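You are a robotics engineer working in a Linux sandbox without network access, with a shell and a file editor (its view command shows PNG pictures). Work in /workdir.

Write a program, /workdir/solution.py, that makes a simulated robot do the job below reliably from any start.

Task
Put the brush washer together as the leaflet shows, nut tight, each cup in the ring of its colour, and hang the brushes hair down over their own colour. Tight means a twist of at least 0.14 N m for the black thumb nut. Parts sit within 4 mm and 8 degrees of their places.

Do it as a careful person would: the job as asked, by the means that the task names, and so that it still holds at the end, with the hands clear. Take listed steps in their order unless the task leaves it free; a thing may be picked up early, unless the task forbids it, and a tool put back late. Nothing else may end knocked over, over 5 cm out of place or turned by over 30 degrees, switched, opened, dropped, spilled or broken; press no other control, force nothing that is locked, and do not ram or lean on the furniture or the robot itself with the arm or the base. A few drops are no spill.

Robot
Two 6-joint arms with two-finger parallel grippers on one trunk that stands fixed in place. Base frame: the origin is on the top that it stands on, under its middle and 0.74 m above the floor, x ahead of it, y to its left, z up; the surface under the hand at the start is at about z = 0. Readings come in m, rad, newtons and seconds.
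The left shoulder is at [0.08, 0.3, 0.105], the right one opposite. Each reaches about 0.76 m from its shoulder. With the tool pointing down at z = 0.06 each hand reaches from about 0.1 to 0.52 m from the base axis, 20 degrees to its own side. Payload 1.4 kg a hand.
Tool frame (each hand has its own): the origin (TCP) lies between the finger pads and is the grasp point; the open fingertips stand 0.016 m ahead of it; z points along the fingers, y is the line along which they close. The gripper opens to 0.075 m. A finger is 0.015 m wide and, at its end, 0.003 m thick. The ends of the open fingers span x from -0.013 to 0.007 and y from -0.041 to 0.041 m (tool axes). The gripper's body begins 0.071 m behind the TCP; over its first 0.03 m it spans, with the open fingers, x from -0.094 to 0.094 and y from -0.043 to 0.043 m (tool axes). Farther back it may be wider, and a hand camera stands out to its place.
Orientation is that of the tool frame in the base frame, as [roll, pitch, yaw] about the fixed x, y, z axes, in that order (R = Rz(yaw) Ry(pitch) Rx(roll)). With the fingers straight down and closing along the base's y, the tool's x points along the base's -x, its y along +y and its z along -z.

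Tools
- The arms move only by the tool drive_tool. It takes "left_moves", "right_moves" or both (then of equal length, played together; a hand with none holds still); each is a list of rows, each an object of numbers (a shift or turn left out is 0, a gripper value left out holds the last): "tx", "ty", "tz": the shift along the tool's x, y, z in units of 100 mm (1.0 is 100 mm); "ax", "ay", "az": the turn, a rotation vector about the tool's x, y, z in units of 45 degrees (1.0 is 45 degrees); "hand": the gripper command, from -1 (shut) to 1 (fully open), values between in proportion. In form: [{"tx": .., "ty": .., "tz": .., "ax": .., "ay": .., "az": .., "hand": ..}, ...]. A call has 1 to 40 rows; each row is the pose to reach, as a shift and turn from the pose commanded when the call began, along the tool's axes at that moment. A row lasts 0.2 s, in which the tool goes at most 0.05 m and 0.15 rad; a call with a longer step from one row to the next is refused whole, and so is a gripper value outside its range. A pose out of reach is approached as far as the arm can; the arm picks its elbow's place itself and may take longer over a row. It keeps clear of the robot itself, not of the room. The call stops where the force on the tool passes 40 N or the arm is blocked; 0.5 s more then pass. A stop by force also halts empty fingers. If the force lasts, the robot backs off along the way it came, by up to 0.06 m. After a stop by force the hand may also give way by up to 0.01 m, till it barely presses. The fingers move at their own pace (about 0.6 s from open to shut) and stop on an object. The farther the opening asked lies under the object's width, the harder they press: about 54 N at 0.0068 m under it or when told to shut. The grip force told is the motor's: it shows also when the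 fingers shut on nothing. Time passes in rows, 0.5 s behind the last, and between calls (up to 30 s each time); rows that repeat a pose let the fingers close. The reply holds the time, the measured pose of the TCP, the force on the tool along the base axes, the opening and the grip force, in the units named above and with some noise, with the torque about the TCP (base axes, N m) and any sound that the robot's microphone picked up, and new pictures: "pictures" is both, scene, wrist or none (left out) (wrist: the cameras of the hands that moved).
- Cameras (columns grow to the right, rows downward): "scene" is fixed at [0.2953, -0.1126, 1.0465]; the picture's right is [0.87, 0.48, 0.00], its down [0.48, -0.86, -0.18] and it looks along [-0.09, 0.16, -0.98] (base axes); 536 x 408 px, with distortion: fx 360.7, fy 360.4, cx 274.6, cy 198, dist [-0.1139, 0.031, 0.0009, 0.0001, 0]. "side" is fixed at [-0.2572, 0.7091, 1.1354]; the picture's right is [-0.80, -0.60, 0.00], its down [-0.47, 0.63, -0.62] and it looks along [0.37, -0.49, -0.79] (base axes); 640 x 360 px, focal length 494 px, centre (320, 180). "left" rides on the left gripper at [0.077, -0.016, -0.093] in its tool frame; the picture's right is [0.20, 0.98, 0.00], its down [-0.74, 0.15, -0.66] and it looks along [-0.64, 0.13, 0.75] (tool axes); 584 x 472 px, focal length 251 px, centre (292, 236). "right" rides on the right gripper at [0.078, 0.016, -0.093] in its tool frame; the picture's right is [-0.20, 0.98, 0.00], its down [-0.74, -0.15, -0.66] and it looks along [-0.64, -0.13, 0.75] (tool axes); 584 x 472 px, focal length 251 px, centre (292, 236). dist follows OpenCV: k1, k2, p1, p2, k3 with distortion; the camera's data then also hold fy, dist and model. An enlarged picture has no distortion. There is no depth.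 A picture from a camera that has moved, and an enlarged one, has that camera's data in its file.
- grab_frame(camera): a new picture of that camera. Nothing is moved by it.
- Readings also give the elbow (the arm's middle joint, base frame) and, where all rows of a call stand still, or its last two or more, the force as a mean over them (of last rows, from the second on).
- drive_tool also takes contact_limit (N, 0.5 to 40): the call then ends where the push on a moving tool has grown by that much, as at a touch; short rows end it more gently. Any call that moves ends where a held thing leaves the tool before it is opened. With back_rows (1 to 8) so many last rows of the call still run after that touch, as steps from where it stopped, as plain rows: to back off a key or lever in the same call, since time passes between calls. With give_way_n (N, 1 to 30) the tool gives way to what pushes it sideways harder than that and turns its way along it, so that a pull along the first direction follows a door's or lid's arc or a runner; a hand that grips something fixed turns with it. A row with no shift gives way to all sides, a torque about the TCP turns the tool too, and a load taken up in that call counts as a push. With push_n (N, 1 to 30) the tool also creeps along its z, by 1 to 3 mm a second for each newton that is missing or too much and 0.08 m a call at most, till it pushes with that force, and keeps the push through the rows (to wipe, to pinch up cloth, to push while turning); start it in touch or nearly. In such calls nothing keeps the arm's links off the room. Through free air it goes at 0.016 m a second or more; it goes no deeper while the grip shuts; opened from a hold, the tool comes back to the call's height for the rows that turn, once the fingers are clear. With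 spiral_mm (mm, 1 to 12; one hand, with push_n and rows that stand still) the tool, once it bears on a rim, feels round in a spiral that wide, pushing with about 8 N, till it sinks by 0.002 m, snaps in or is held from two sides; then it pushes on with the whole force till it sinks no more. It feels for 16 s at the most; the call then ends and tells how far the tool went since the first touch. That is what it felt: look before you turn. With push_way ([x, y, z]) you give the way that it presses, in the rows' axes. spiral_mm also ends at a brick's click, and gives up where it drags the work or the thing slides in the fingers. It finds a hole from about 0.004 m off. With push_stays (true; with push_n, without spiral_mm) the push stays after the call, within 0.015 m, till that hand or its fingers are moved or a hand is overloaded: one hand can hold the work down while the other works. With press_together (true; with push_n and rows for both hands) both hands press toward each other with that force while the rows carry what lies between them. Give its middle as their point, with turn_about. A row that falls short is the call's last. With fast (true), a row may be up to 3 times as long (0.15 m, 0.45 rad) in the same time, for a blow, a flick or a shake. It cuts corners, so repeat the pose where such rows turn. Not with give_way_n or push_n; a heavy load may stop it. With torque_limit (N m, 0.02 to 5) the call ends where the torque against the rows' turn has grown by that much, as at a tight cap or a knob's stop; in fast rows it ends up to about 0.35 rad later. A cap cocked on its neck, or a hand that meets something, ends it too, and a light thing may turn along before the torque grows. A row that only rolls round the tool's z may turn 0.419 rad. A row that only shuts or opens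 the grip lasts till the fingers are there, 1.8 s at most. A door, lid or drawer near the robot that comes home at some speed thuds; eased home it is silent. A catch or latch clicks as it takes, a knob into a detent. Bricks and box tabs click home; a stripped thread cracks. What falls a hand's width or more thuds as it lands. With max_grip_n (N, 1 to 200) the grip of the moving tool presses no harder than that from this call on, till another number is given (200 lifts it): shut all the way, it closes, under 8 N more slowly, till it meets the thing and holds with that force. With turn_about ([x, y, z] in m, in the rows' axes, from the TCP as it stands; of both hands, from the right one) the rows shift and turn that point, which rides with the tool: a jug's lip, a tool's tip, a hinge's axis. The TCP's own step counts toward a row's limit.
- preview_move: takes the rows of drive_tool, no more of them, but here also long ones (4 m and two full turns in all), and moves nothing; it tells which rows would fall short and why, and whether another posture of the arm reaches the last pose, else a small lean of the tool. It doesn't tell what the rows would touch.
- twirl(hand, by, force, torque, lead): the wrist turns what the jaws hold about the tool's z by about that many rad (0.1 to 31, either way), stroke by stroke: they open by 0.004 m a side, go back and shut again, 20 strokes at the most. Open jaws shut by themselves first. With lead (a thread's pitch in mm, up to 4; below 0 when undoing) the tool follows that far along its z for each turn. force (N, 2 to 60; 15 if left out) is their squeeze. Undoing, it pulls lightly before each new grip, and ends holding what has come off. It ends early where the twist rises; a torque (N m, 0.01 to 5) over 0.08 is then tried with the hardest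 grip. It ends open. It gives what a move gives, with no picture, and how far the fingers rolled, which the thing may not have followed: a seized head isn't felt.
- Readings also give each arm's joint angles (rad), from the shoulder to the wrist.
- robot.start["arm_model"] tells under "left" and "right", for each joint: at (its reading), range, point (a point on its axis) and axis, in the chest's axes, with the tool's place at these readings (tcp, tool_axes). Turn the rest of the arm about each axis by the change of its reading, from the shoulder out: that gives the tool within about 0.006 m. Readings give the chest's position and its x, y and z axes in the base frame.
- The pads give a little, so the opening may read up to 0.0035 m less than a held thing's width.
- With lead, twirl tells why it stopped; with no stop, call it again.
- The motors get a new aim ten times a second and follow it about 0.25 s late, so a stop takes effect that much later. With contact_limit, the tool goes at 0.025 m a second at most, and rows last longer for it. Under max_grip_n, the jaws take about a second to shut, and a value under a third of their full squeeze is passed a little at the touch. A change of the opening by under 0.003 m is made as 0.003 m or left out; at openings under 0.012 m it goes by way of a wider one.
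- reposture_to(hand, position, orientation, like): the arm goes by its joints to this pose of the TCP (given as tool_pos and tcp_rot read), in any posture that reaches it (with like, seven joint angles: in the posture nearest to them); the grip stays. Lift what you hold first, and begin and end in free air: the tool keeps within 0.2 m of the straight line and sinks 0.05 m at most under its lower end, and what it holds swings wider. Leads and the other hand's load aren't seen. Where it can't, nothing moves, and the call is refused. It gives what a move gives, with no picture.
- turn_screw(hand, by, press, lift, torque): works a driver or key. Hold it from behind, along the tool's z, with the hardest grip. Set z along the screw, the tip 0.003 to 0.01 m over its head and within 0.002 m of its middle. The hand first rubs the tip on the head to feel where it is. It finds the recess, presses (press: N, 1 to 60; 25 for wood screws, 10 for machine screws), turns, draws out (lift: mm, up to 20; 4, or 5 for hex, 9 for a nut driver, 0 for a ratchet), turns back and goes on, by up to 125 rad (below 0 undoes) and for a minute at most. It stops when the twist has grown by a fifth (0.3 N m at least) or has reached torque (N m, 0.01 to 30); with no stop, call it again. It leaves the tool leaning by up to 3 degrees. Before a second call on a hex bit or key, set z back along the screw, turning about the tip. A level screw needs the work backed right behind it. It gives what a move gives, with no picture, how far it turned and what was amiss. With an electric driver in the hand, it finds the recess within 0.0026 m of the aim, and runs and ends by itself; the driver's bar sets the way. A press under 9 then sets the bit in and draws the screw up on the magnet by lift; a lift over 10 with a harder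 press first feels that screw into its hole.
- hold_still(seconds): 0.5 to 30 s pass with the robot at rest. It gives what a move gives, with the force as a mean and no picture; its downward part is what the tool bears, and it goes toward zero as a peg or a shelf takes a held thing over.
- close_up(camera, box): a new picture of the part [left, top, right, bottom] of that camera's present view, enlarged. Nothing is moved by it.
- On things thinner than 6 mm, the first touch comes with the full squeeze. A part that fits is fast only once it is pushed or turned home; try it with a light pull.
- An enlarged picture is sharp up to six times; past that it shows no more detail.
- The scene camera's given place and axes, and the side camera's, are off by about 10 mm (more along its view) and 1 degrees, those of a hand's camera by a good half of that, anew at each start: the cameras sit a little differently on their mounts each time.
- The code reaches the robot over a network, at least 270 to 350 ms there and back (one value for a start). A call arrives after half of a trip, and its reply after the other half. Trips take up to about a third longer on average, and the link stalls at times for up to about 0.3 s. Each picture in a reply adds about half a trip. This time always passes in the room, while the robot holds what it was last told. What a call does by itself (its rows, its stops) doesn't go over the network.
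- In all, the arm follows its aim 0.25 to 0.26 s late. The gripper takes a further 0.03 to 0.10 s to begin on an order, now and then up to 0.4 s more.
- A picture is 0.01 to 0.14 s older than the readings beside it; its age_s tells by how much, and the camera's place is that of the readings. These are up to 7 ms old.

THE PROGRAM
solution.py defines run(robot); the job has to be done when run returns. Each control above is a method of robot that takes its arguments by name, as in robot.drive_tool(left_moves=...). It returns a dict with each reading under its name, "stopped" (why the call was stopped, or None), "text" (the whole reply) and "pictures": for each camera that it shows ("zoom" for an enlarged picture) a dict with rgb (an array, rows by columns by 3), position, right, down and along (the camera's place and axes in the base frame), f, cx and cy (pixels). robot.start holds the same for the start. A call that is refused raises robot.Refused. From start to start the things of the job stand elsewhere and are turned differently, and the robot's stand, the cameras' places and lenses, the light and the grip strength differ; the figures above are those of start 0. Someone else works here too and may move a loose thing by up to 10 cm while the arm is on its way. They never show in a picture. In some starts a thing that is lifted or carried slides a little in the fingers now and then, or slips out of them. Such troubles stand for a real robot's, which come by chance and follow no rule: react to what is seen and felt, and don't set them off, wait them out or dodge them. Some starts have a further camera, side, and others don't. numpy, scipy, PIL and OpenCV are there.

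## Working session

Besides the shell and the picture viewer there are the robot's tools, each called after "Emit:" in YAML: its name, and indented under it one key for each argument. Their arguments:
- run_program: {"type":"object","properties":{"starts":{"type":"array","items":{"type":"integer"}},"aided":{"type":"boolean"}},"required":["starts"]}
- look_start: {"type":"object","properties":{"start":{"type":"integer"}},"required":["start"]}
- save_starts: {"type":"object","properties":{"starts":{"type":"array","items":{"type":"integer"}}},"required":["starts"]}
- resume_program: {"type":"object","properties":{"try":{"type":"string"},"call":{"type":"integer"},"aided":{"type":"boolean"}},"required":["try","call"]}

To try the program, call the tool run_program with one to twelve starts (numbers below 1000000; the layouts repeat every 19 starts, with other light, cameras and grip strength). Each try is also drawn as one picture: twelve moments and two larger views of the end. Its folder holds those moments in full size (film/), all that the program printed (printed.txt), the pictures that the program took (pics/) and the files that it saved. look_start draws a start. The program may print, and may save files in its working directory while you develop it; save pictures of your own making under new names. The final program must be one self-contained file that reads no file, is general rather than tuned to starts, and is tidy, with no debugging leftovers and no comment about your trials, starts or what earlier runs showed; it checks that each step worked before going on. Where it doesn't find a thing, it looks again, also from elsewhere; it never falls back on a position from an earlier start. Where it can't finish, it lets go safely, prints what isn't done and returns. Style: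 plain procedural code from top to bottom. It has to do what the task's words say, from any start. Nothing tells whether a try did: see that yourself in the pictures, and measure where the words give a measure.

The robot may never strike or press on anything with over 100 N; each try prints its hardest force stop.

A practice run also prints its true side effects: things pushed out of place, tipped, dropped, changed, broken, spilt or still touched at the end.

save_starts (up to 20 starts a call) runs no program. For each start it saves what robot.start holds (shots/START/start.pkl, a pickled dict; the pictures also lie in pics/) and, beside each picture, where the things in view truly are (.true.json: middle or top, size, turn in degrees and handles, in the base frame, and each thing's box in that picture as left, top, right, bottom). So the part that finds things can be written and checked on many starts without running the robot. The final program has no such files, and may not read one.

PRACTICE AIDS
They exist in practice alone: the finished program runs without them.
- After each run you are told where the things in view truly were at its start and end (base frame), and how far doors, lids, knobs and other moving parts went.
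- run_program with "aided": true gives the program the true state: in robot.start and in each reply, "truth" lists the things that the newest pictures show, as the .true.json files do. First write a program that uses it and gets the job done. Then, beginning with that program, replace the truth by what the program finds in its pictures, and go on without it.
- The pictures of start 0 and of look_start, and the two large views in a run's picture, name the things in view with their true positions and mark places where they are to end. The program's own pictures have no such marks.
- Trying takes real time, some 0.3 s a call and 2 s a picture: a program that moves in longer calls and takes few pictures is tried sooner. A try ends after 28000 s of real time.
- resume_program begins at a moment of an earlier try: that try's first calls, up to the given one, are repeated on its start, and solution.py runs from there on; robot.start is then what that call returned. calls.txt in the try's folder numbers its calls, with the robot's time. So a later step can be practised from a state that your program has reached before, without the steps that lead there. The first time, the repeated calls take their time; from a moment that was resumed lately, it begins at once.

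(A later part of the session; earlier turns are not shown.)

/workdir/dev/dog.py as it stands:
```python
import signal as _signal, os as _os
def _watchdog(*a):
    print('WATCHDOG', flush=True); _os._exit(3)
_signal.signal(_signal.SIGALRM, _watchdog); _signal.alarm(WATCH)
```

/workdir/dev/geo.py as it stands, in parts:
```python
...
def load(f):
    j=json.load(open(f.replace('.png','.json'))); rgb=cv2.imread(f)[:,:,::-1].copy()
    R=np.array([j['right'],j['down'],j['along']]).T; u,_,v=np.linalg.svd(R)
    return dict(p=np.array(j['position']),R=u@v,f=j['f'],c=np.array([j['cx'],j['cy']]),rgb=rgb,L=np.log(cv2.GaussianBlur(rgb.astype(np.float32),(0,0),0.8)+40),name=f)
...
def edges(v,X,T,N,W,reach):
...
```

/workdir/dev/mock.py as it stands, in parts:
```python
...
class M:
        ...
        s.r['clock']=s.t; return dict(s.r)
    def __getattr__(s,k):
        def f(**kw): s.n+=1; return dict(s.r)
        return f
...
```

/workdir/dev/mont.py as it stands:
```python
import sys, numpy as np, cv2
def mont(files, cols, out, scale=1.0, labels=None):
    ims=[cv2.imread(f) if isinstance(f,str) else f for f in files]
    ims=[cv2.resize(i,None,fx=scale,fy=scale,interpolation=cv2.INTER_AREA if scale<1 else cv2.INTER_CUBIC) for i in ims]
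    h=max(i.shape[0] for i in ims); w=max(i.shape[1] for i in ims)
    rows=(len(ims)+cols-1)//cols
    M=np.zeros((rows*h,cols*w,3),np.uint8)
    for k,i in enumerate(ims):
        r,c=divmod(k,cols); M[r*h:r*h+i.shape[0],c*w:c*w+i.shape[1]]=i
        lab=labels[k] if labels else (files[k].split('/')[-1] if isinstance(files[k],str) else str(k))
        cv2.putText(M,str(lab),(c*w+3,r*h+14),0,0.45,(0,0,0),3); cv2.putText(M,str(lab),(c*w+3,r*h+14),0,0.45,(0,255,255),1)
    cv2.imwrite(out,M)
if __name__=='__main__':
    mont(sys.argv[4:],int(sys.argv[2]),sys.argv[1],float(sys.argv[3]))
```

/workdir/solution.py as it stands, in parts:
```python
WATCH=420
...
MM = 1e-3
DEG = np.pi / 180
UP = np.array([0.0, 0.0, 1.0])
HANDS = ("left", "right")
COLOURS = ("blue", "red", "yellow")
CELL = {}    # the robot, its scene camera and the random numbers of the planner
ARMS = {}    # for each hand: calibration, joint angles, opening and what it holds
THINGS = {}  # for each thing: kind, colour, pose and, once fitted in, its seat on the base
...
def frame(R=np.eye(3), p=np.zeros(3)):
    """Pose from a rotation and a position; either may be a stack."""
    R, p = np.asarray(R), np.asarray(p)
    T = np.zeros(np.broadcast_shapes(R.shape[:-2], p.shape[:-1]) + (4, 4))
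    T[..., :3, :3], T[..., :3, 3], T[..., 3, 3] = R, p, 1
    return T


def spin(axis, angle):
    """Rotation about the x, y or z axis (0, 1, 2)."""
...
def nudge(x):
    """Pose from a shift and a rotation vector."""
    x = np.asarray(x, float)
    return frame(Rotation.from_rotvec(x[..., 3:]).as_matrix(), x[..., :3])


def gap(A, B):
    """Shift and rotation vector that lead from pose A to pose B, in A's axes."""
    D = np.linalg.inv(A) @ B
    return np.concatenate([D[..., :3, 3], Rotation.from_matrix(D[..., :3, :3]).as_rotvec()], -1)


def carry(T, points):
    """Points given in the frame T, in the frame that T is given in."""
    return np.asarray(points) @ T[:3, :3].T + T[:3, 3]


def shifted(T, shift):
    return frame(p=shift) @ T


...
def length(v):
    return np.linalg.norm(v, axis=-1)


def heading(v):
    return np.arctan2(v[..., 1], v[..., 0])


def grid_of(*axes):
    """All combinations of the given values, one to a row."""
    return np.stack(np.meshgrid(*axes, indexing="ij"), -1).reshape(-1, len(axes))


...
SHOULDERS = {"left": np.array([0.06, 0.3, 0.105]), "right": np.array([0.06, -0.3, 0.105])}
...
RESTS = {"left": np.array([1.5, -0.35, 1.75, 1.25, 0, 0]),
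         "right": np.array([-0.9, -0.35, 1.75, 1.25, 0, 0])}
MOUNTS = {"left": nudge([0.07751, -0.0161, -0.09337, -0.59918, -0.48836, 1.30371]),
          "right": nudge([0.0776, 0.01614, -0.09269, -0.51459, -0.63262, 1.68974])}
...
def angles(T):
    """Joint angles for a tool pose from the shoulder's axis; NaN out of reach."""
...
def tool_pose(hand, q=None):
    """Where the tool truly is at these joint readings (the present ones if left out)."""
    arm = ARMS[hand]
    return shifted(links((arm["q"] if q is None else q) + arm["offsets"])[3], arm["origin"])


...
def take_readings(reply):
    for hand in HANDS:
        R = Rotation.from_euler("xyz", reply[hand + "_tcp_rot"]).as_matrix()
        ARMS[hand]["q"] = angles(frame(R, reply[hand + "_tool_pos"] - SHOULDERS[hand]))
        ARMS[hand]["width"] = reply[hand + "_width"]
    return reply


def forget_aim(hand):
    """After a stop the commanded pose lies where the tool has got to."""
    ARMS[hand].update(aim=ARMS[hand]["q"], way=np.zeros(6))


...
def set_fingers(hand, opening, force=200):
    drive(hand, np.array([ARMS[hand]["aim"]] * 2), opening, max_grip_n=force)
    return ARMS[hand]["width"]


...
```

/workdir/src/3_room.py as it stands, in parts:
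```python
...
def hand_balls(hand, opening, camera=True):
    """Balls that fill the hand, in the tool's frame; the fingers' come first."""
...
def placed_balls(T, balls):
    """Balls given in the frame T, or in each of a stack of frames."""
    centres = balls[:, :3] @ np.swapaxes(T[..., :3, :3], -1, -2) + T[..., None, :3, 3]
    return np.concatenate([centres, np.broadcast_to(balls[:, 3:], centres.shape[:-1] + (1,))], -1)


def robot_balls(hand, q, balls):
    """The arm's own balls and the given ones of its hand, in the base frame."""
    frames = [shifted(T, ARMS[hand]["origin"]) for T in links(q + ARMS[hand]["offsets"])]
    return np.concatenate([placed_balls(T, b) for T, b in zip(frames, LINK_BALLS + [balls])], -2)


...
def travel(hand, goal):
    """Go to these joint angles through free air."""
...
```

View /workdir/view/a.png

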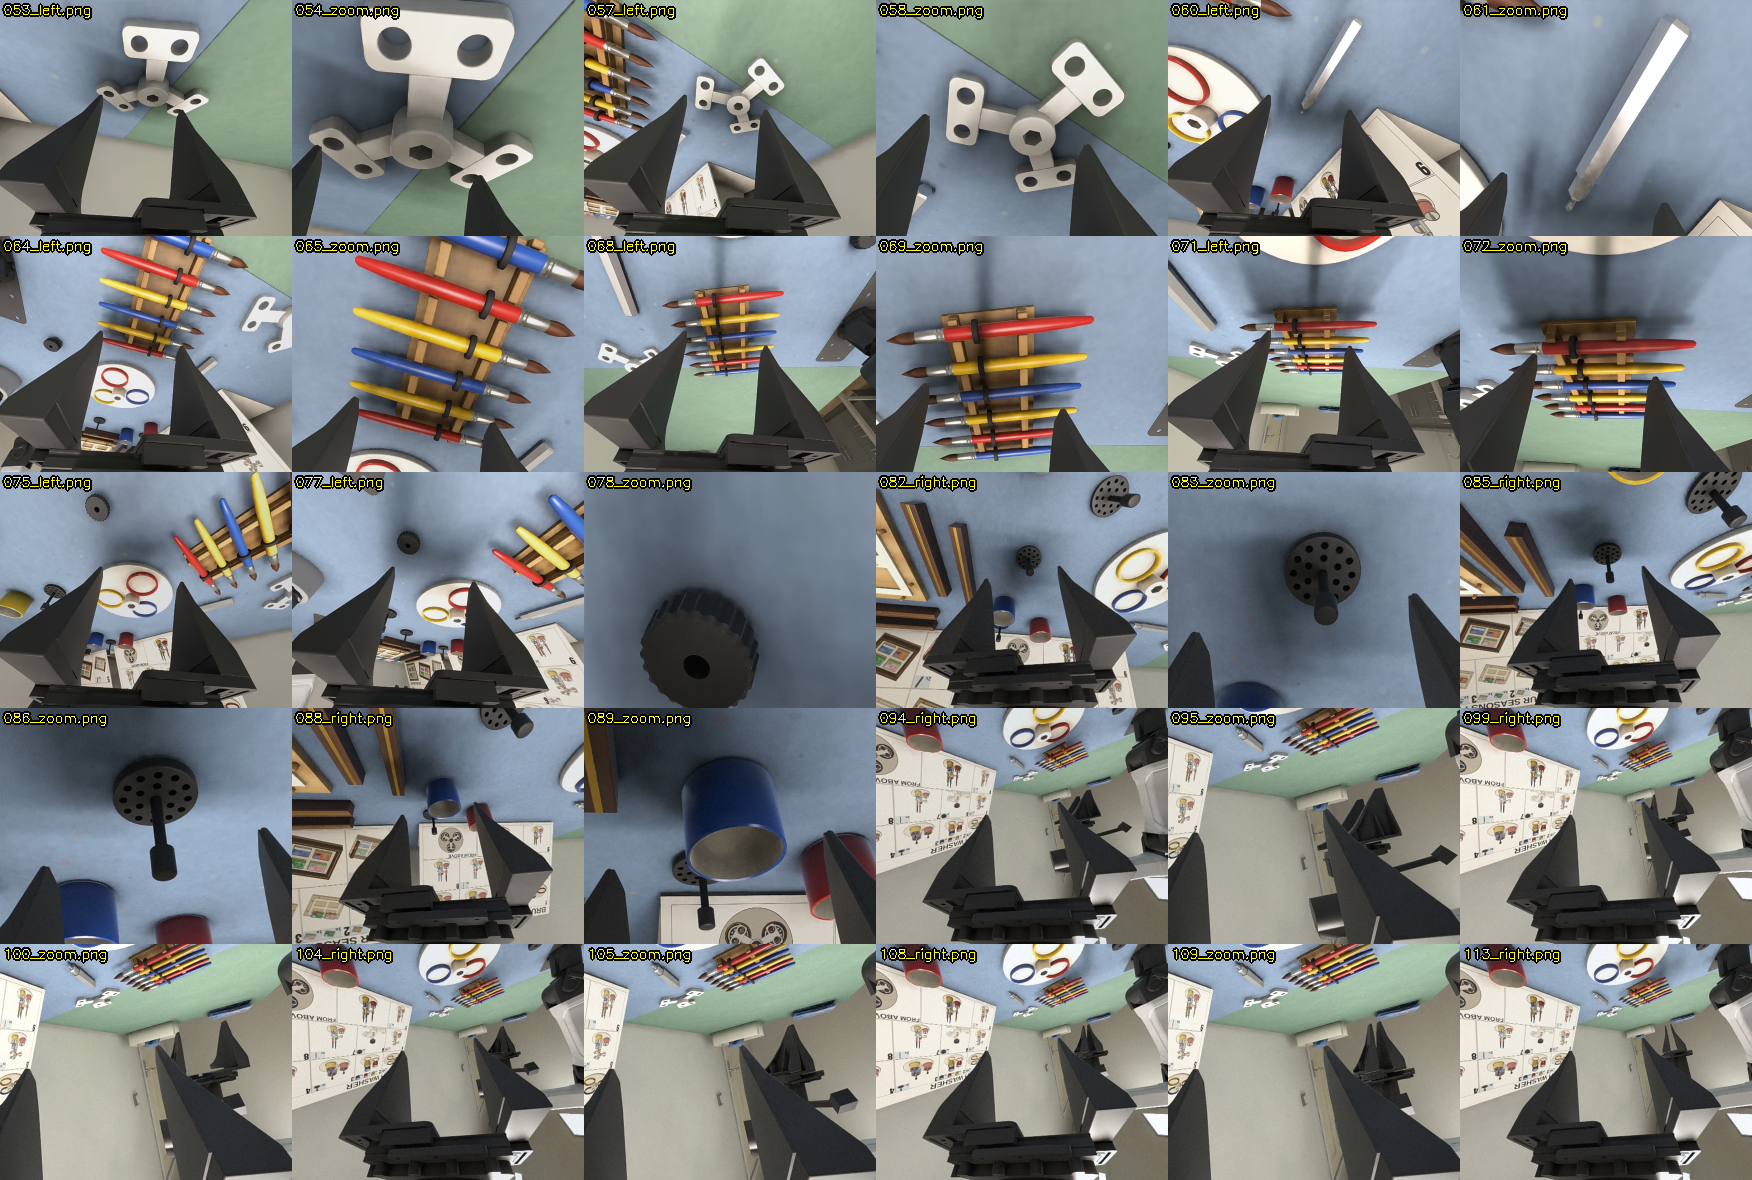

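```bash
cd /workdir; P=runs/003_start0/pics; python3 dev/mont.py view/a.png 3 1 $P/046_scene.png $P/047_zoom.png $P/048_zoom.png $P/049_zoom.png $P/050_zoom.png $P/003_left.png; cat $P/047_zoom.json $P/046_scene.json; python3 - <<'E'
import pickle
s=pickle.load(open('/workdir/shots/0/start.pkl','rb'))
for c,p in s['pictures'].items(): print(c,{k:(v if k!='rgb' else v.shape) for k,v in p.items()})
import numpy as np
for i in range(19):
    p=pickle.load(open(f'/workdir/shots/{i}/start.pkl','rb'))['pictures']; q=p['scene']; print(i,np.round(q['position'],2),np.round(q['along'],2),np.round(q['right'],2),q['rgb'].shape,round(q['f']),p['left']['rgb'].shape,round(p['left']['f']),'side' in p)
E
```

```text
{"position": [0.2953, -0.1126, 1.0465], "right": [0.8746, 0.4848, 0.0], "down": [0.4769, -0.8604, -0.1798], "along": [-0.0872, 0.1573, -0.9837], "f": 1788.3, "cx": 73.1, "cy": 192.7, "age_s": 0.137}{"position": [0.2953, -0.1126, 1.0465], "right": [0.8746, 0.4848, 0.0], "down": [0.4769, -0.8604, -0.1798], "along": [-0.0872, 0.1573, -0.9837], "f": 360.7, "cx": 274.6, "cy": 198.0, "fy": 360.4, "dist": [-0.1139, 0.031, 0.0009, 0.0001, 0], "model": "radial", "age_s": 0.135}scene {'position': array([ 0.2953, -0.1126,  1.0465]), 'right': array([0.8746, 0.4848, 0.    ]), 'down': array([ 0.4769, -0.8604, -0.1798]), 'along': array([-0.0872,  0.1573, -0.9837]), 'f': 360.7, 'cx': 274.6, 'cy': 198.0, 'fy': 360.4, 'dist': array([-1.139e-01,  3.100e-02,  9.000e-04,  1.000e-04,  0.000e+00]), 'model': 'radial', 'age_s': 0.109, 'rgb': (408, 536, 3)}
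right {'position': array([ 0.3224, -0.2796,  0.2154]), 'right': array([2.036e-01, 9.790e-01, 1.000e-04]), 'down': array([ 0.7559, -0.1573,  0.6355]), 'along': array([ 0.6222, -0.1293, -0.7721]), 'f': 250.8, 'cx': 292.0, 'cy': 236.0, 'age_s': 0.133, 'rgb': (472, 584, 3)}
left {'position': array([0.3218, 0.28  , 0.2089]), 'right': array([-0.2034,  0.9791, -0.0035]), 'down': array([0.7454, 0.1572, 0.6479]), 'along': array([ 0.6349,  0.1292, -0.7618]), 'f': 250.8, 'cx': 292.0, 'cy': 236.0, 'age_s': 0.119, 'rgb': (472, 584, 3)}
side {'position': array([-0.2572,  0.7091,  1.1354]), 'right': array([-0.7978, -0.6029,  0.    ]), 'down': array([-0.4742,  0.6275, -0.6176]), 'along': array([ 0.3724, -0.4927, -0.7865]), 'f': 494.5, 'cx': 320.0, 'cy': 180.0, 'age_s': 0.122, 'rgb': (360, 640, 3)}
0 [ 0.3  -0.11  1.05] [-0.09  0.16 -0.98] [0.87 0.48 0.  ] (408, 536, 3) 361 (472, 584, 3) 251 True
1 [ 0.04 -0.17  1.02] [ 0.21  0.26 -0.94] [ 0.78 -0.63  0.  ] (408, 536, 3) 485 (472, 584, 3) 251 True
2 [ 0.27 -0.06  1.03] [-0.04  0.12 -0.99] [0.95 0.31 0.  ] (408, 536, 3) 343 (472, 584, 3) 251 True
3 [0.12 0.03 1.08] [ 0.17  0.11 -0.98] [ 0.55 -0.84  0.  ] (408, 536, 3) 438 (472, 584, 3) 251 True
4 [-0.06 -0.16  1.04] [ 0.23  0.17 -0.96] [ 0.58 -0.81  0.  ] (408, 536, 3) 418 (472, 584, 3) 251 True
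5 [ 0.02 -0.19  0.99] [ 0.24  0.29 -0.93] [ 0.77 -0.64  0.  ] (408, 536, 3) 464 (472, 584, 3) 251 True
6 [ 0.1  -0.16  1.  ] [ 0.19  0.26 -0.95] [ 0.81 -0.59  0.  ] (408, 536, 3) 478 (472, 584, 3) 251 True
7 [-0.13  0.1   1.39] [ 0.31  0.01 -0.95] [ 0.05 -1.    0.  ] (408, 536, 3) 504 (472, 584, 3) 251 True
8 [ 0.06 -0.15  0.97] [ 0.21  0.2  -0.96] [ 0.67 -0.74  0.  ] (408, 536, 3) 420 (472, 584, 3) 251 True
9 [ 0.05 -0.1   0.98] [ 0.27  0.16 -0.95] [ 0.5  -0.87  0.  ] (408, 536, 3) 472 (472, 584, 3) 251 True
10 [ 0.06 -0.06  1.07] [ 0.17  0.13 -0.98] [ 0.61 -0.79  0.  ] (408, 536, 3) 440 (472, 584, 3) 251 True
11 [ 0.08 -0.07  1.06] [ 0.13  0.13 -0.98] [ 0.7  -0.72  0.  ] (408, 536, 3) 376 (472, 584, 3) 251 True
12 [ 0.03 -0.16  1.03] [ 0.19  0.18 -0.97] [ 0.7  -0.72  0.  ] (408, 536, 3) 382 (472, 584, 3) 251 True
13 [ 0.06 -0.01  1.03] [ 0.2   0.08 -0.98] [ 0.37 -0.93  0.  ] (408, 536, 3) 459 (472, 584, 3) 251 True
14 [ 0.24 -0.08  1.05] [ 0.04  0.12 -0.99] [ 0.95 -0.31  0.  ] (408, 536, 3) 447 (472, 584, 3) 251 True
15 [ 0.08 -0.11  1.02] [ 0.23  0.11 -0.97] [ 0.44 -0.9   0.  ] (408, 536, 3) 415 (472, 584, 3) 251 True
16 [ 0.08 -0.1   1.03] [ 0.18  0.21 -0.96] [ 0.76 -0.65  0.  ] (408, 536, 3) 452 (472, 584, 3) 251 True
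17 [ 0.09 -0.2   1.  ] [ 0.19  0.28 -0.94] [ 0.84 -0.55  0.  ] (408, 536, 3) 472 (472, 584, 3) 251 True
18 [-0.06  0.17  1.01] [ 0.31 -0.04 -0.95] [-0.12 -0.99  0.  ] (408, 536, 3) 421 (472, 584, 3) 251 True
```

View /workdir/view/a.png

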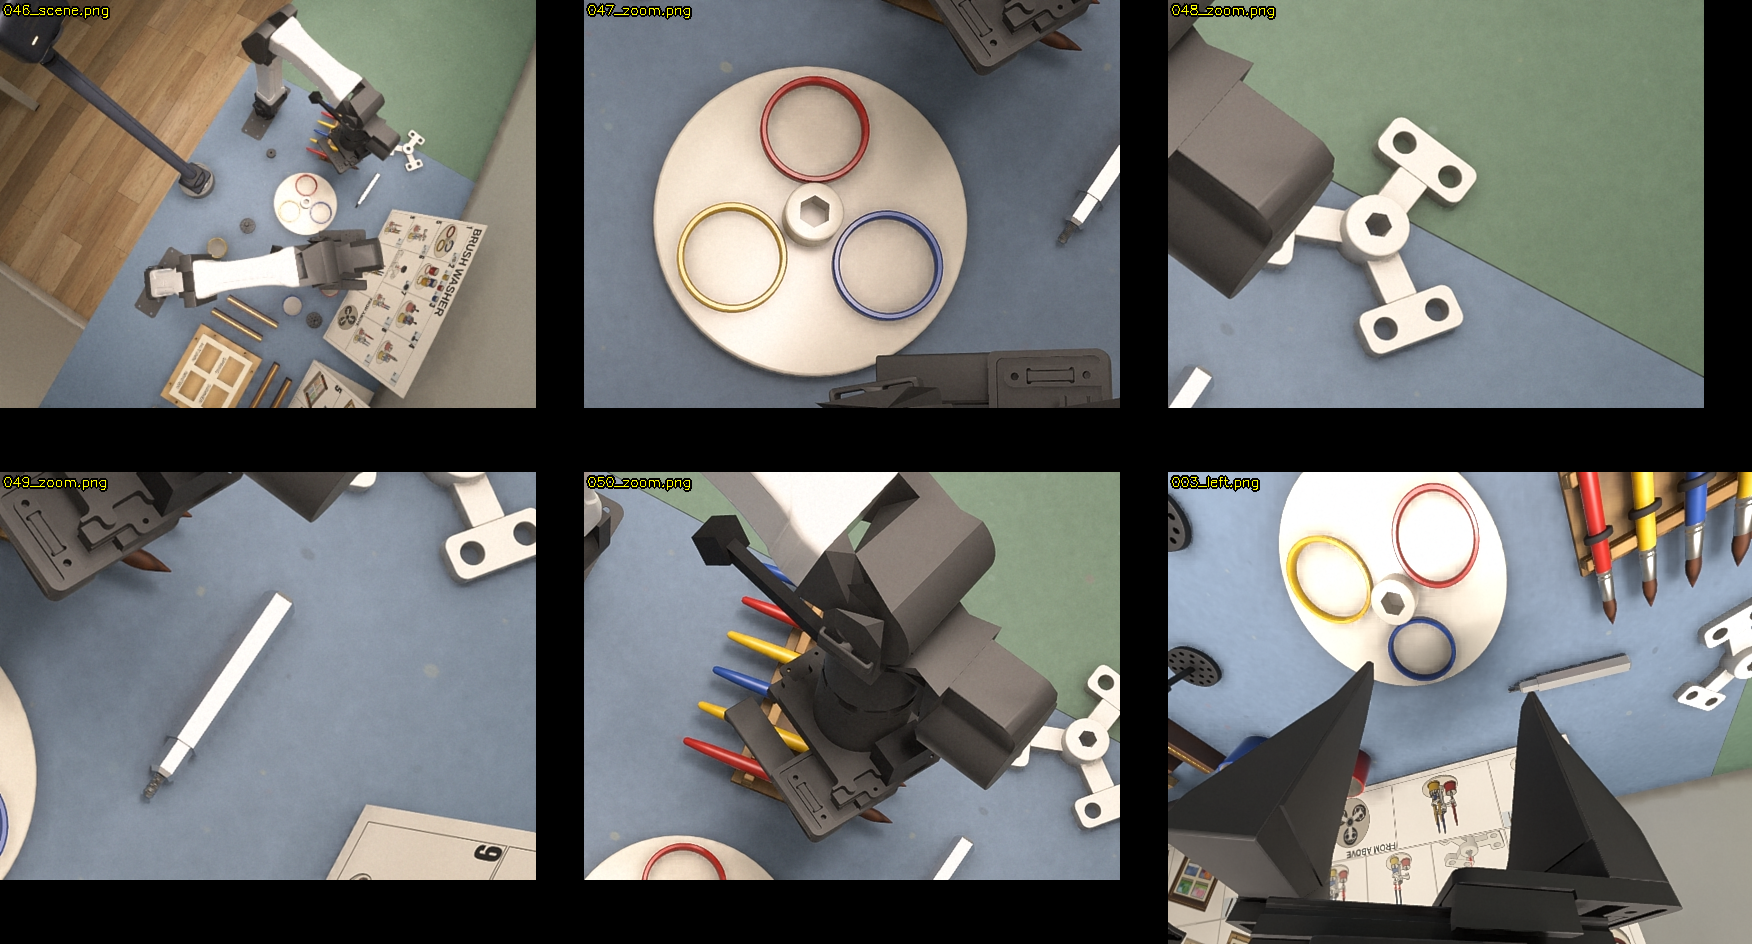

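```bash
cd /workdir; cat > src/4a_outline.py <<'E'
# ---------------------------------------------------------------- outlines

# An outline is a table of edge points in the thing's frame: place, direction along the edge,
# direction out of the thing, and the mix of red, green and blue that is stronger inside.
SHADES = {"red": [0.7, -0.7, 0], "yellow": [0, 0.7, -0.7], "blue": [-0.7, 0, 0.7], "warm": [0.7, 0, -0.7],
          "dark": [-0.33, -0.33, -0.33], "white": [1, 0, 0], "any": [0, 0, 0],
          "red on white": [0, -1, 0], "yellow on white": [0, 0, -1], "blue on white": [-1, 0, 0]}


def edge_points(places, along, out, shade):
    return np.hstack(np.broadcast_arrays(places, along, out, np.array(SHADES[shade], float)))


def line(a, b, out, shade, count):
    a, b = np.array(a, float), np.array(b, float)
    return edge_points(np.linspace(a, b, count + 2)[1:-1], b - a, out, shade)


def spokes(turns):
    return np.c_[np.cos(turns), np.sin(turns), 0 * turns]


def circle(radius, height, shade, count):
    out = spokes(np.arange(count) * 2 * np.pi / count)
    return edge_points(radius * out + height * UP, np.cross(UP, out), out, shade)


def facing(points, eye):
    return np.einsum("ij,ij->i", eye - points[:, :3], points[:, 6:9]) > 0


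def rim(eye, radius, bottom, top, shade, count, hollow=False):
    """The two half circles that bound a round wall as seen from the eye."""
    points = circle(radius, top, shade, count)
    if hollow:
        points[:, 6:9] *= -1
    near = facing(points, eye)
    points[near if eye[2] > bottom else ~near, 2] = bottom
    return points


def flanks(eye, profile, shade, count):
    """The two sides of a turned shape, given as (height, radius) pairs."""
    parts = []
    for (z0, r0), (z1, r1) in zip(profile, profile[1:]):
        z, r = np.linspace([z0, r0], [z1, r1], 2 * count + 1)[1::2].T
        slope = (r1 - r0) / (z1 - z0)
        cosine = (r + slope * (eye[2] - z)) / max(length(eye[:2]), 1)
        for side in (-1, 1):
            out = spokes(heading(eye) + side * np.arccos(cosine.clip(-1, 1)))
            points = edge_points(r[:, None] * out + np.outer(z, UP), slope * out + UP, out, shade)
            parts.append(points[np.abs(cosine) < 0.95])
    return np.vstack(parts)


def band(eye, radius, height, way, shade):
    """The edge across a rod, on the side that faces the eye."""
    out = spokes(heading(eye) + np.linspace(-0.6, 0.6, 4))
    return edge_points(radius * out + height * UP, np.cross(UP, out), way * UP, shade)


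def corners(across, height):
    return across / 3 ** 0.5 * spokes(np.arange(6) * 60 * DEG) + height * UP


def socket(across, height):
    ends = corners(across, height)
    return np.vstack([line(a, b, (a + b) * [1, 1, 0], "dark", 4) for a, b in zip(ends, np.roll(ends, 1, 0))])


def on_spokes(eye, part):
    """A part that stands 52 mm out on each of the three spokes."""
    parts = []
    for k in range(3):
        R, at = spin(2, k * 120 * DEG), 52 * spokes(np.array([k * 120 * DEG]))[0]
        points = part((eye - at) @ R, COLOURS[k])
        parts.append(np.c_[points[:, :3] @ R.T + at, points[:, 3:6] @ R.T, points[:, 6:9] @ R.T, points[:, 9:]])
    return np.vstack(parts)


def base_outline(eye, _):
    def ring(eye, colour):
        shade = colour + " on white"
        return np.vstack([rim(eye, 32, 12, 18.5, shade, 36), rim(eye, 28, 12, 18.5, shade, 24, hollow=True)])

    plate = circle(91.6, 12, "white", 72)
    return np.vstack([plate[~facing(plate, eye * [0.6, 0.6, 1])], on_spokes(eye, ring), socket(16.4, 36)])


def cup_outline(eye, thing):
    colour = thing["colour"]
    return np.vstack([rim(eye, 25, 45, 45, colour + " on white", 40, hollow=True),
                      rim(eye, 27, 0, 44.6, colour, 40), flanks(eye, [(4, 27), (43, 27)], colour, 8)])


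def grid_outline(eye, _):
    return np.vstack([rim(eye, 22, 0, 7, "dark", 40), rim(eye, 5.8, 40, 54, "dark", 12),
                      flanks(eye, [(41, 6), (53, 6)], "dark", 4), flanks(eye, [(22, 3), (38, 3)], "dark", 3)])


def nut_outline(eye, _):
    return np.vstack([rim(eye, 13.6, 0, 16, "dark", 36), flanks(eye, [(1, 13.8), (15, 13.8)], "dark", 4),
                      circle(3, 16, "dark", 8)])


def post_outline(eye, _):
    parts = [flanks(eye, [(115, 3), (125, 3)], "any", 3), band(eye, 2, 126, 1, "any")]
    for across, bottom, top, count in ((16, 3, 94, 10), (12, 96, 110.5, 3)):
        ends = corners(across, 0)
        faces = ends + np.roll(ends, 1, 0)
        seen = np.einsum("ij,ij->i", faces, eye - ends) > 0.1 * length(faces) * length(eye[:2])
        for k in range(6):
            if seen[k] or seen[(k + 1) % 6]:
                parts.append(line(ends[k] + bottom * UP, ends[k] + top * UP, np.cross(UP, eye), "any", count))
            if seen[k]:
                parts.append(line(ends[k] + top * UP, ends[k - 1] + top * UP, UP, "any", 2))
            if seen[k] and bottom < 10:
                parts.append(line(ends[k] + bottom * UP, ends[k - 1] + bottom * UP, UP, "any", 2))
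    return np.vstack(parts)


def hanger_outline(eye, _):
    def head(eye, _):
        parts = []
        for side in (-1, 1):
            parts.append(circle(6.25, 10, "dark", 12) + np.r_[0, 15 * side, np.zeros(10)])
            walls = np.vstack([line([-7, 27 * side, 10], [7, 27 * side, 10], [0, side, 0], "white", 3),
                               line([-33, 9 * side, 9.5], [-13, 9 * side, 9.5], [0, side, 0], "white", 4),
                               line([12 * side, 8, 10], [12 * side, 23, 10], [side, 0, 0], "white", 3),
                               line([12 * side, -8, 10], [12 * side, -23, 10], [side, 0, 0], "white", 3)])
            parts.append(walls[~facing(walls, eye)])
        return np.vstack(parts)

    return np.vstack([on_spokes(eye, head), socket(12.5, 20), circle(16.5, 20, "any", 18)])


def brush_outline(eye, thing):
    colour = thing["colour"]
    handle = [(79, 5.6), (100, 5.5), (125, 5.0), (145, 4.2), (167, 3.0)]
    return np.vstack([
        flanks(eye, [(3, 1.2), (9, 3.2), (16, 4.4), (23, 4.0)], "warm", 2), band(eye, 4, 24, 1, "warm"),
        flanks(eye, [(26, 4.1), (44, 4.9)], "any", 3), band(eye, 5.2, 48, -1, colour),
        flanks(eye, [(50, 5.2), (69, 5.5)], colour, 4), flanks(eye, [(72.5, 9.4), (75.5, 9.4)], "dark", 2),
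        band(eye, 8.5 if eye[2] > 74 else 5.6, 71.5, -1, "dark"),
        band(eye, 8.5 if eye[2] < 74 else 5.6, 76.5, 1, "dark"),
        flanks(eye, handle, colour, 4), band(eye, 1.5, 170, 1, colour)])


def leaflet_outline(*_):
    ends = carry(LEAFLET_LEAN, [[0, 210, 0], [0, -210, 0], [0, -210, 297], [0, 210, 297]])
    return np.vstack([line(a, b, a + b - 2 * ends.mean(0), "white", count)
                      for a, b, count in zip(ends, np.roll(ends, -1, 0), (40, 15, 15, 15))])


def finger_outline(eye, thing):
    parts, half = [], thing["opening"] / MM / 2
    for side in (-1, 1):
        tip, bend, root, inner, back, heel = np.array(
            [[6.24, 3, 16], [7.83, 6.02, -11], [7.7, 21.45, -48], [6.24, 0, 16], [-6.24, 0, 16], [-38.3, 0, -30]]
        ) * [1, side, 1] + [0, side * half, 0]
        parts += [line(tip, bend, [0, side, 0], "dark", 8), line(bend, root, [0, side, 0], "dark", 9),
                  line(inner, tip, UP, "dark", 2)]
        if side * eye[1] < half - 4:
            parts.append(line(back, heel, [0, -side, 0], "dark", 14))
        if side * eye[1] < half - 12:
            parts.append(line(inner, back, [0, -side, 0], "dark", 3))
    return np.vstack(parts)


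OUTLINES = {"base": base_outline, "cup": cup_outline, "grid": grid_outline, "nut": nut_outline,
            "post": post_outline, "hanger": hanger_outline, "brush": brush_outline,
            "leaflet": leaflet_outline, "fingers": finger_outline}


def blocked_by(solid, points, eye):
    """Which of the points the solid hides from the eye."""
    at, round_, (a, b, bottom, top) = solid
    skin = 0.9 * MM
    start = (points - at[:3, 3]) @ at[:3, :3]
    way = (eye - points) @ at[:3, :3] + 1e-9
    cuts = [(np.array([[bottom + skin], [top - skin]]) - start[:, 2]) / way[:, 2]]
    if round_:
        square = np.einsum("ij,ij->i", way[:, :2], way[:, :2])
        middle = -np.einsum("ij,ij->i", start[:, :2], way[:, :2]) / square
        inside = (b - skin) ** 2 - length(start[:, :2] + middle[:, None] * way[:, :2]) ** 2
        cuts.append(middle + np.array([[-1], [1]]) * np.sqrt(inside.clip(0) / square))
    else:
        cuts += [(np.array([[skin - half], [half - skin]]) - start[:, k]) / way[:, k] for k, half in enumerate((a, b))]
    enter, leave = np.min(cuts, 1).max(0).clip(0), np.max(cuts, 1).min(0).clip(max=1)
    hit = leave > enter
    if round_ and a:
        hit &= np.maximum(*[length(start[:, :2] + t[:, None] * way[:, :2]) for t in (enter, leave)]) > a + skin
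    return hit


def hidden(points, eye, solids, balls=()):
    hit = np.zeros(len(points), bool)
    for solid in solids:
        hit |= blocked_by(solid, points, eye)
    if len(balls):
        way, to_ball = points - eye, balls[:, :3] - eye
        share = ((way @ to_ball.T) / length(way)[:, None] ** 2).clip(0, 1)
        hit |= (length(share[..., None] * way[:, None] - to_ball) < balls[:, 3]).any(1)
    return hit


def outline(view, thing, pose):
    """Edge points of the thing at this pose, in the base frame, but for those that it hides itself."""
    eye = (view["pose"][:3, 3] - pose[:3, 3]) @ pose[:3, :3]
    points = OUTLINES[thing["kind"]](eye / MM, thing)
    if thing["kind"] not in ("leaflet", "fingers", "post", "brush"):
        points = points[~hidden(points[:, :3] * MM, eye, SOLIDS[thing["kind"]])]
    R = pose[:3, :3]
    return np.c_[carry(pose, points[:, :3] * MM), points[:, 3:6] @ R.T, points[:, 6:9] @ R.T, points[:, 9:]]


E
cat > src/4b_sight.py <<'E'
# ---------------------------------------------------------------- pictures

def camera_pose(picture):
    axes = np.array([picture["right"], picture["down"], picture["along"]]).T
    return frame(Rotation.from_matrix(axes).as_matrix(), picture["position"])


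def view_of(picture, pose, own_hand=None):
    """A picture made ready for fitting, with the balls of the arms that stand in it."""
    balls = [placed_balls(tool_pose(hand), hand_balls(hand, ARMS[hand]["width"], camera=False))
             if hand == own_hand else robot_balls(hand, ARMS[hand]["q"], hand_balls(hand, ARMS[hand]["width"]))
             for hand in HANDS]
    return dict(image=cv2.GaussianBlur(picture["rgb"].astype(np.float32), (0, 0), 0.8), pose=pose,
                f=picture["f"], centre=np.array([picture["cx"], picture["cy"]]), balls=np.vstack(balls), slopes={})


def project(view, points):
    local = (points - view["pose"][:3, 3]) @ view["pose"][:3, :3]
    return view["centre"] + view["f"] * local[..., :2] / local[..., 2:].clip(0.01)


def in_picture(view, pixels, border=6):
    return ((pixels > border) & (pixels < np.array(view["image"].shape[1::-1]) - border)).all(-1)


def enlarged(camera, pose, point, zoom):
    """Close-up of the part of the camera's picture round a point."""
    lens = CELL["robot"].start["pictures"][camera]
    size = np.array(lens["rgb"].shape[1::-1])
    pixel = project(dict(pose=pose, f=lens["f"], centre=np.array([lens["cx"], lens["cy"]])), point)
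    corner = np.clip(pixel - size / zoom / 2, 0, size - size / zoom)
    return CELL["robot"].close_up(camera=camera, box=[*corner.tolist(), *(corner + size / zoom).tolist()])[
        "pictures"]["zoom"]


def hand_view(hand, point=None, zoom=1.6):
    """A new picture of the hand's camera: all of it, or enlarged round a point."""
    arm = ARMS[hand]
    if point is None:
        picture = CELL["robot"].grab_frame(camera=hand)["pictures"][hand]
    else:
        picture = enlarged(hand, tool_pose(hand) @ arm["mount"], point, zoom)
    arm["q"] = angles(shifted(camera_pose(picture) @ np.linalg.inv(MOUNTS[hand]), -SHOULDERS[hand]))
    return view_of(picture, tool_pose(hand) @ arm["mount"], hand)


def scene_view(point=None):
    """A new picture of the scene camera: enlarged round a point, or all of it pieced together."""
    if point is not None:
        return view_of(enlarged("scene", CELL["scene"], point, 3), CELL["scene"])
    lens = CELL["robot"].start["pictures"]["scene"]
    size = np.array(lens["rgb"].shape[1::-1])
    whole = dict(rgb=np.zeros((*(size[::-1] * 3), 3), np.uint8), f=2.8 * lens["f"], cx=3 * lens["cx"], cy=3 * lens["cy"])
    for corner in grid_of(*np.outer(size, [0, 0.32, 0.64])):
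        box = [*corner.tolist(), *(corner + 0.36 * size).tolist()]
        tile = CELL["robot"].close_up(camera="scene", box=box)["pictures"]["zoom"]
        scale = whole["f"] / tile["f"]
        shift = [whole[c] - 0.5 - scale * (tile[c] - 0.5) for c in ("cx", "cy")]
        cv2.warpAffine(tile["rgb"], np.c_[scale * np.eye(2), shift], tuple(3 * size), whole["rgb"],
                       borderMode=cv2.BORDER_TRANSPARENT)
    return view_of(whole, CELL["scene"])


def across_edges(view, points):
    """Pixels of the edge points, and the picture's directions across the edges, out of the thing."""
    pixels = project(view, points[:, :3])
    along, out = (project(view, points[:, :3] + 1e-6 * points[:, k:k + 3]) - pixels for k in (3, 6))
    normals = along[:, ::-1] * [1, -1] / (length(along)[:, None] + 1e-15)
    return pixels, normals * np.where(np.einsum("ij,ij->i", normals, out) < 0, -1, 1)[:, None]


def contrast(steps, shades):
    """How much the colour steps from outside to inside look like the expected ones."""
    return np.where(shades.any(-1), np.einsum("...c,...c->...", steps, shades), 0.45 * length(steps))


def scan(view, thing, turns, shifts, grain, keep=3):
    """The poses, among all turns at all shifts, whose outlines suit the picture best."""
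    blur = float(np.round(np.clip(0.6 * grain * view["f"] / length(
        turns[0][:3, 3] + shifts.mean(0) - view["pose"][:3, 3]), 1, 8)))
    if blur not in view["slopes"]:
        smooth = cv2.GaussianBlur(np.log(view["image"] + 30), (0, 0), blur)
        slopes = np.stack(np.gradient(smooth, axis=(1, 0)), 2) * -2.5 * blur
        slopes[[0, -1]] = slopes[:, [0, -1]] = 0
        view["slopes"][blur] = slopes
    slopes, limit = view["slopes"][blur], np.array(view["image"].shape[1::-1]) - 1
    cells = np.unique(np.floor((shifts - shifts.min(0))[:, :2] / 0.13), axis=0, return_inverse=True)[1].ravel()
    found = []
    for cell in range(cells.max() + 1):
        near = shifts[cells == cell]
        for turn in turns:
            points = outline(view, thing, shifted(turn, near.mean(0)))
            normals, best = across_edges(view, points)[1], near
            for part in (slice(0, None, max(1, len(points) // 22)), slice(None)):
                places = points[part, :3] + (best - near.mean(0))[:, None]
                column, row = np.moveaxis(project(view, places).clip(0, limit).astype(int), -1, 0)
                steps = np.einsum("nmdc,md->nmc", slopes[row, column], normals[part])
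                scores = np.tanh(contrast(steps, points[part, 9:]) / 0.12).mean(1)
                order = np.argsort(-scores)[:max(40, len(best) // 25)]
                best, scores = best[order], scores[order]
            found += [(score, shifted(turn, shift)) for score, shift in zip(scores[:12], best)]
    poses = []
    for _, pose in sorted(found, key=lambda item: -item[0]):
        if len(poses) < keep and all(length(gap(pose, other) * [1, 1, 1, 0.04, 0.04, 0.04]) > 0.015 for other in poses):
            poses.append(pose)
    return poses


def nearest_edges(view, points, reach):
    """For each edge point: its pixel, the way across, how far off the picture's edge lies, and its strength."""
    pixels, normals = across_edges(view, points)
    offsets = np.arange(-reach - 1.5, reach + 1.6, 0.5)
    tracks = (pixels[:, None] + offsets[:, None] * normals[:, None] - 0.5).astype(np.float32)
    aside = (normals[:, None, ::-1] * [1.3, -1.3]).astype(np.float32)
    colours = sum(cv2.remap(view["image"], tracks + k * aside, None, cv2.INTER_LINEAR, borderMode=cv2.BORDER_REPLICATE)
                  for k in (-1, 0, 1)) / 3
    steps = (colours[:, :-4] - colours[:, 4:]) / (colours.mean(1, keepdims=True) + 30)
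    strength = contrast(steps, points[:, None, 9:])
    before, at, after, offsets = strength[:, :-2], strength[:, 1:-1], strength[:, 2:], offsets[3:-3]
    peaks = np.where((at >= before) & (at > after), np.tanh(at / 0.25), -1)
    pick = np.arange(len(points)), (peaks * (1 - 0.5 * (offsets / reach) ** 2)).argmax(1)
    bend = np.minimum(before[pick] - 2 * at[pick] + after[pick], -1e-6)
    off = offsets[pick[1]] + (0.25 * (before[pick] - after[pick]) / bend).clip(-0.5, 0.5)
    return pixels, normals, off, np.where(peaks[pick] > 0, at[pick], 0)


def fit(sights, pose, spread, pivot=None, solids=(), reach=3.0):
    """Move the pose until the outlines lie on the pictures' edges.

    sights: (view, thing) pairs. spread: how far the pose may be off, in mm and degrees, along and
    about the pivot's axes. Returns the pose and the share of the edge points that were met.
    """
    pivot = frame(p=pose[:3, 3]) if pivot is None else pivot
    held, x = np.linalg.inv(pivot) @ pose, np.zeros(6)
    stiffness = np.diag(1 / (np.multiply(spread, [MM] * 3 + [DEG] * 3) + 1e-7) ** 2)
    for step, share in enumerate((1, 1, 0.7, 0.5, 0.35, 0.25, 0, 0, 0)):
        moved = pivot @ nudge(x)
        if step in (0, 3, 6):
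            shown, total = [], 0
            for view, thing in sights:
                points = outline(view, thing, moved @ held)
                total += len(points)
                points = points[in_picture(view, project(view, points[:, :3]))
                                & ~hidden(points[:, :3], view["pose"][:3, 3], solids, view["balls"])]
                shown.append((view, points, np.linalg.inv(moved)))
            if min(len(points) for _, points, _ in shown) < 10:
                return pose, 0.0
        slopes, offs, weights, met = [], [], [], []
        for view, points, back in shown:
            D = moved @ back
            points = np.c_[carry(D, points[:, :3]), points[:, 3:6] @ D[:3, :3].T, points[:, 6:9] @ D[:3, :3].T, points[:, 9:]]
            scale = view["f"] * MM / np.median(length(points[:, :3] - view["pose"][:3, 3]))
            pixels, normals, off, strength = nearest_edges(view, points, max(2.0, 0.8 * scale, share * reach * scale))
            trials = [carry(pivot @ nudge(x + d) @ np.linalg.inv(moved), points[:, :3]) for d in 1e-5 * np.eye(6)]
            slopes.append(np.einsum("knd,nd->nk", project(view, np.array(trials)) - pixels, normals) / 1e-5)
            offs.append(off)
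            weights.append(np.c_[np.tanh(strength / 0.1), 0 * off + max(0.6, 0.3 * scale, 0.4 * share * reach * scale)])
            met.append((strength > 0.035) & (np.abs(off) < max(1.3, 0.65 * scale)))
        slopes, offs, (trust, noise) = np.vstack(slopes), np.concatenate(offs), np.vstack(weights).T
        change = np.zeros(6)
        for _ in range(3):
            weight = 0.3 * trust / (noise ** 2 + (offs - slopes @ change) ** 2)
            change = np.linalg.solve(slopes.T * weight @ slopes + stiffness, slopes.T @ (weight * offs) - stiffness @ x)
        x = x + change
    met = np.concatenate(met)
    return pivot @ nudge(x) @ held, met.sum() / max(len(met), 0.25 * total, 16)


E
cat > dev/e6.py <<'E'
import pickle
def dev_reply(hand, reply): pass
def start_up(robot):
    cv2.setNumThreads(1)
    CELL.update(robot=robot, rng=np.random.default_rng(0), rack=[], scene=camera_pose(robot.start["pictures"]["scene"]))
    THINGS["leaflet"] = dict(kind="leaflet", colour=None, pose=None)
    for hand in HANDS:
        ARMS[hand] = dict(offsets=np.zeros(6), origin=SHOULDERS[hand], mount=MOUNTS[hand], holds=None, grip=None)
    take_readings(robot.start)
    for hand in HANDS: forget_aim(hand)
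def pack(v): return dict(v,image=v['image'].round().astype(np.uint8))
def run(robot):
    start_up(robot); out={}
    for hand in HANDS:
        travel(hand, RESTS[hand]); print(hand,(ARMS[hand]['q']-RESTS[hand]).round(3))
    out['scene']=pack(scene_view())
    for hand in HANDS:
        for w in (0.03,0.075):
            set_fingers(hand,w); out[hand,w]=(pack(hand_view(hand,carry(tool_pose(hand),[0,0,-.005]),1.5)),ARMS[hand]['width'],ARMS[hand]['q'])
    pickle.dump(out,open('views.pkl','wb'))
E
cat > dev/mk.sh <<'E'
#!/bin/bash
# mk.sh WATCH extra...
w=$1; shift
(echo "WATCH=$w"; cat /workdir/dev/dog.py; echo; cat /workdir/src/[1-5]*.py "$@") > /workdir/solution.py
python3 -m py_compile /workdir/solution.py
E
chmod +x dev/mk.sh; dev/mk.sh 400 dev/e6.py
cat >> dev/mock.py <<'E'
E
python3 - <<'E'
import re
s=open('/workdir/dev/mock.py').read()
s=s.replace("    def __getattr__(s,k):","""    def pic(s,camera):
        p=dict(s.start['pictures'][camera])
        if camera in HANDS:
            T=s.T[camera]@MOUNTS[camera]; p.update(position=T[:3,3],right=T[:3,0],down=T[:3,1],along=T[:3,2])
        return p
    def grab_frame(s,camera): return dict(pictures={camera:s.pic(camera)})
    def close_up(s,camera,box): return dict(pictures={'zoom':s.pic(camera)})
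    def reposture_to(s,hand,position,orientation,like):
        s.T[hand]=frame(Rotation.from_euler('xyz',orientation).as_matrix(),position); return dict(s.r)
    def __getattr__(s,k):""")
open('/workdir/dev/mock.py','w').write(s)
E
cd /tmp; for i in 0 1 7; do timeout 100 python3 /workdir/dev/mock.py $i; done
```

```text
left [ 0.004 -0.008  0.008 -0.005  0.008  0.006]
right [-0.004 -0.008  0.008 -0.005 -0.008 -0.006]
calls 6 time 12.600000000000003
left [ 0.004 -0.008  0.008 -0.005  0.008  0.006]
right [-0.004 -0.008  0.008 -0.005 -0.008 -0.006]
calls 6 time 12.800000000000004
left [ 0.004 -0.008  0.008 -0.005  0.008  0.006]
right [-0.004 -0.008  0.008 -0.005 -0.008 -0.006]
calls 6 time 12.600000000000003
```

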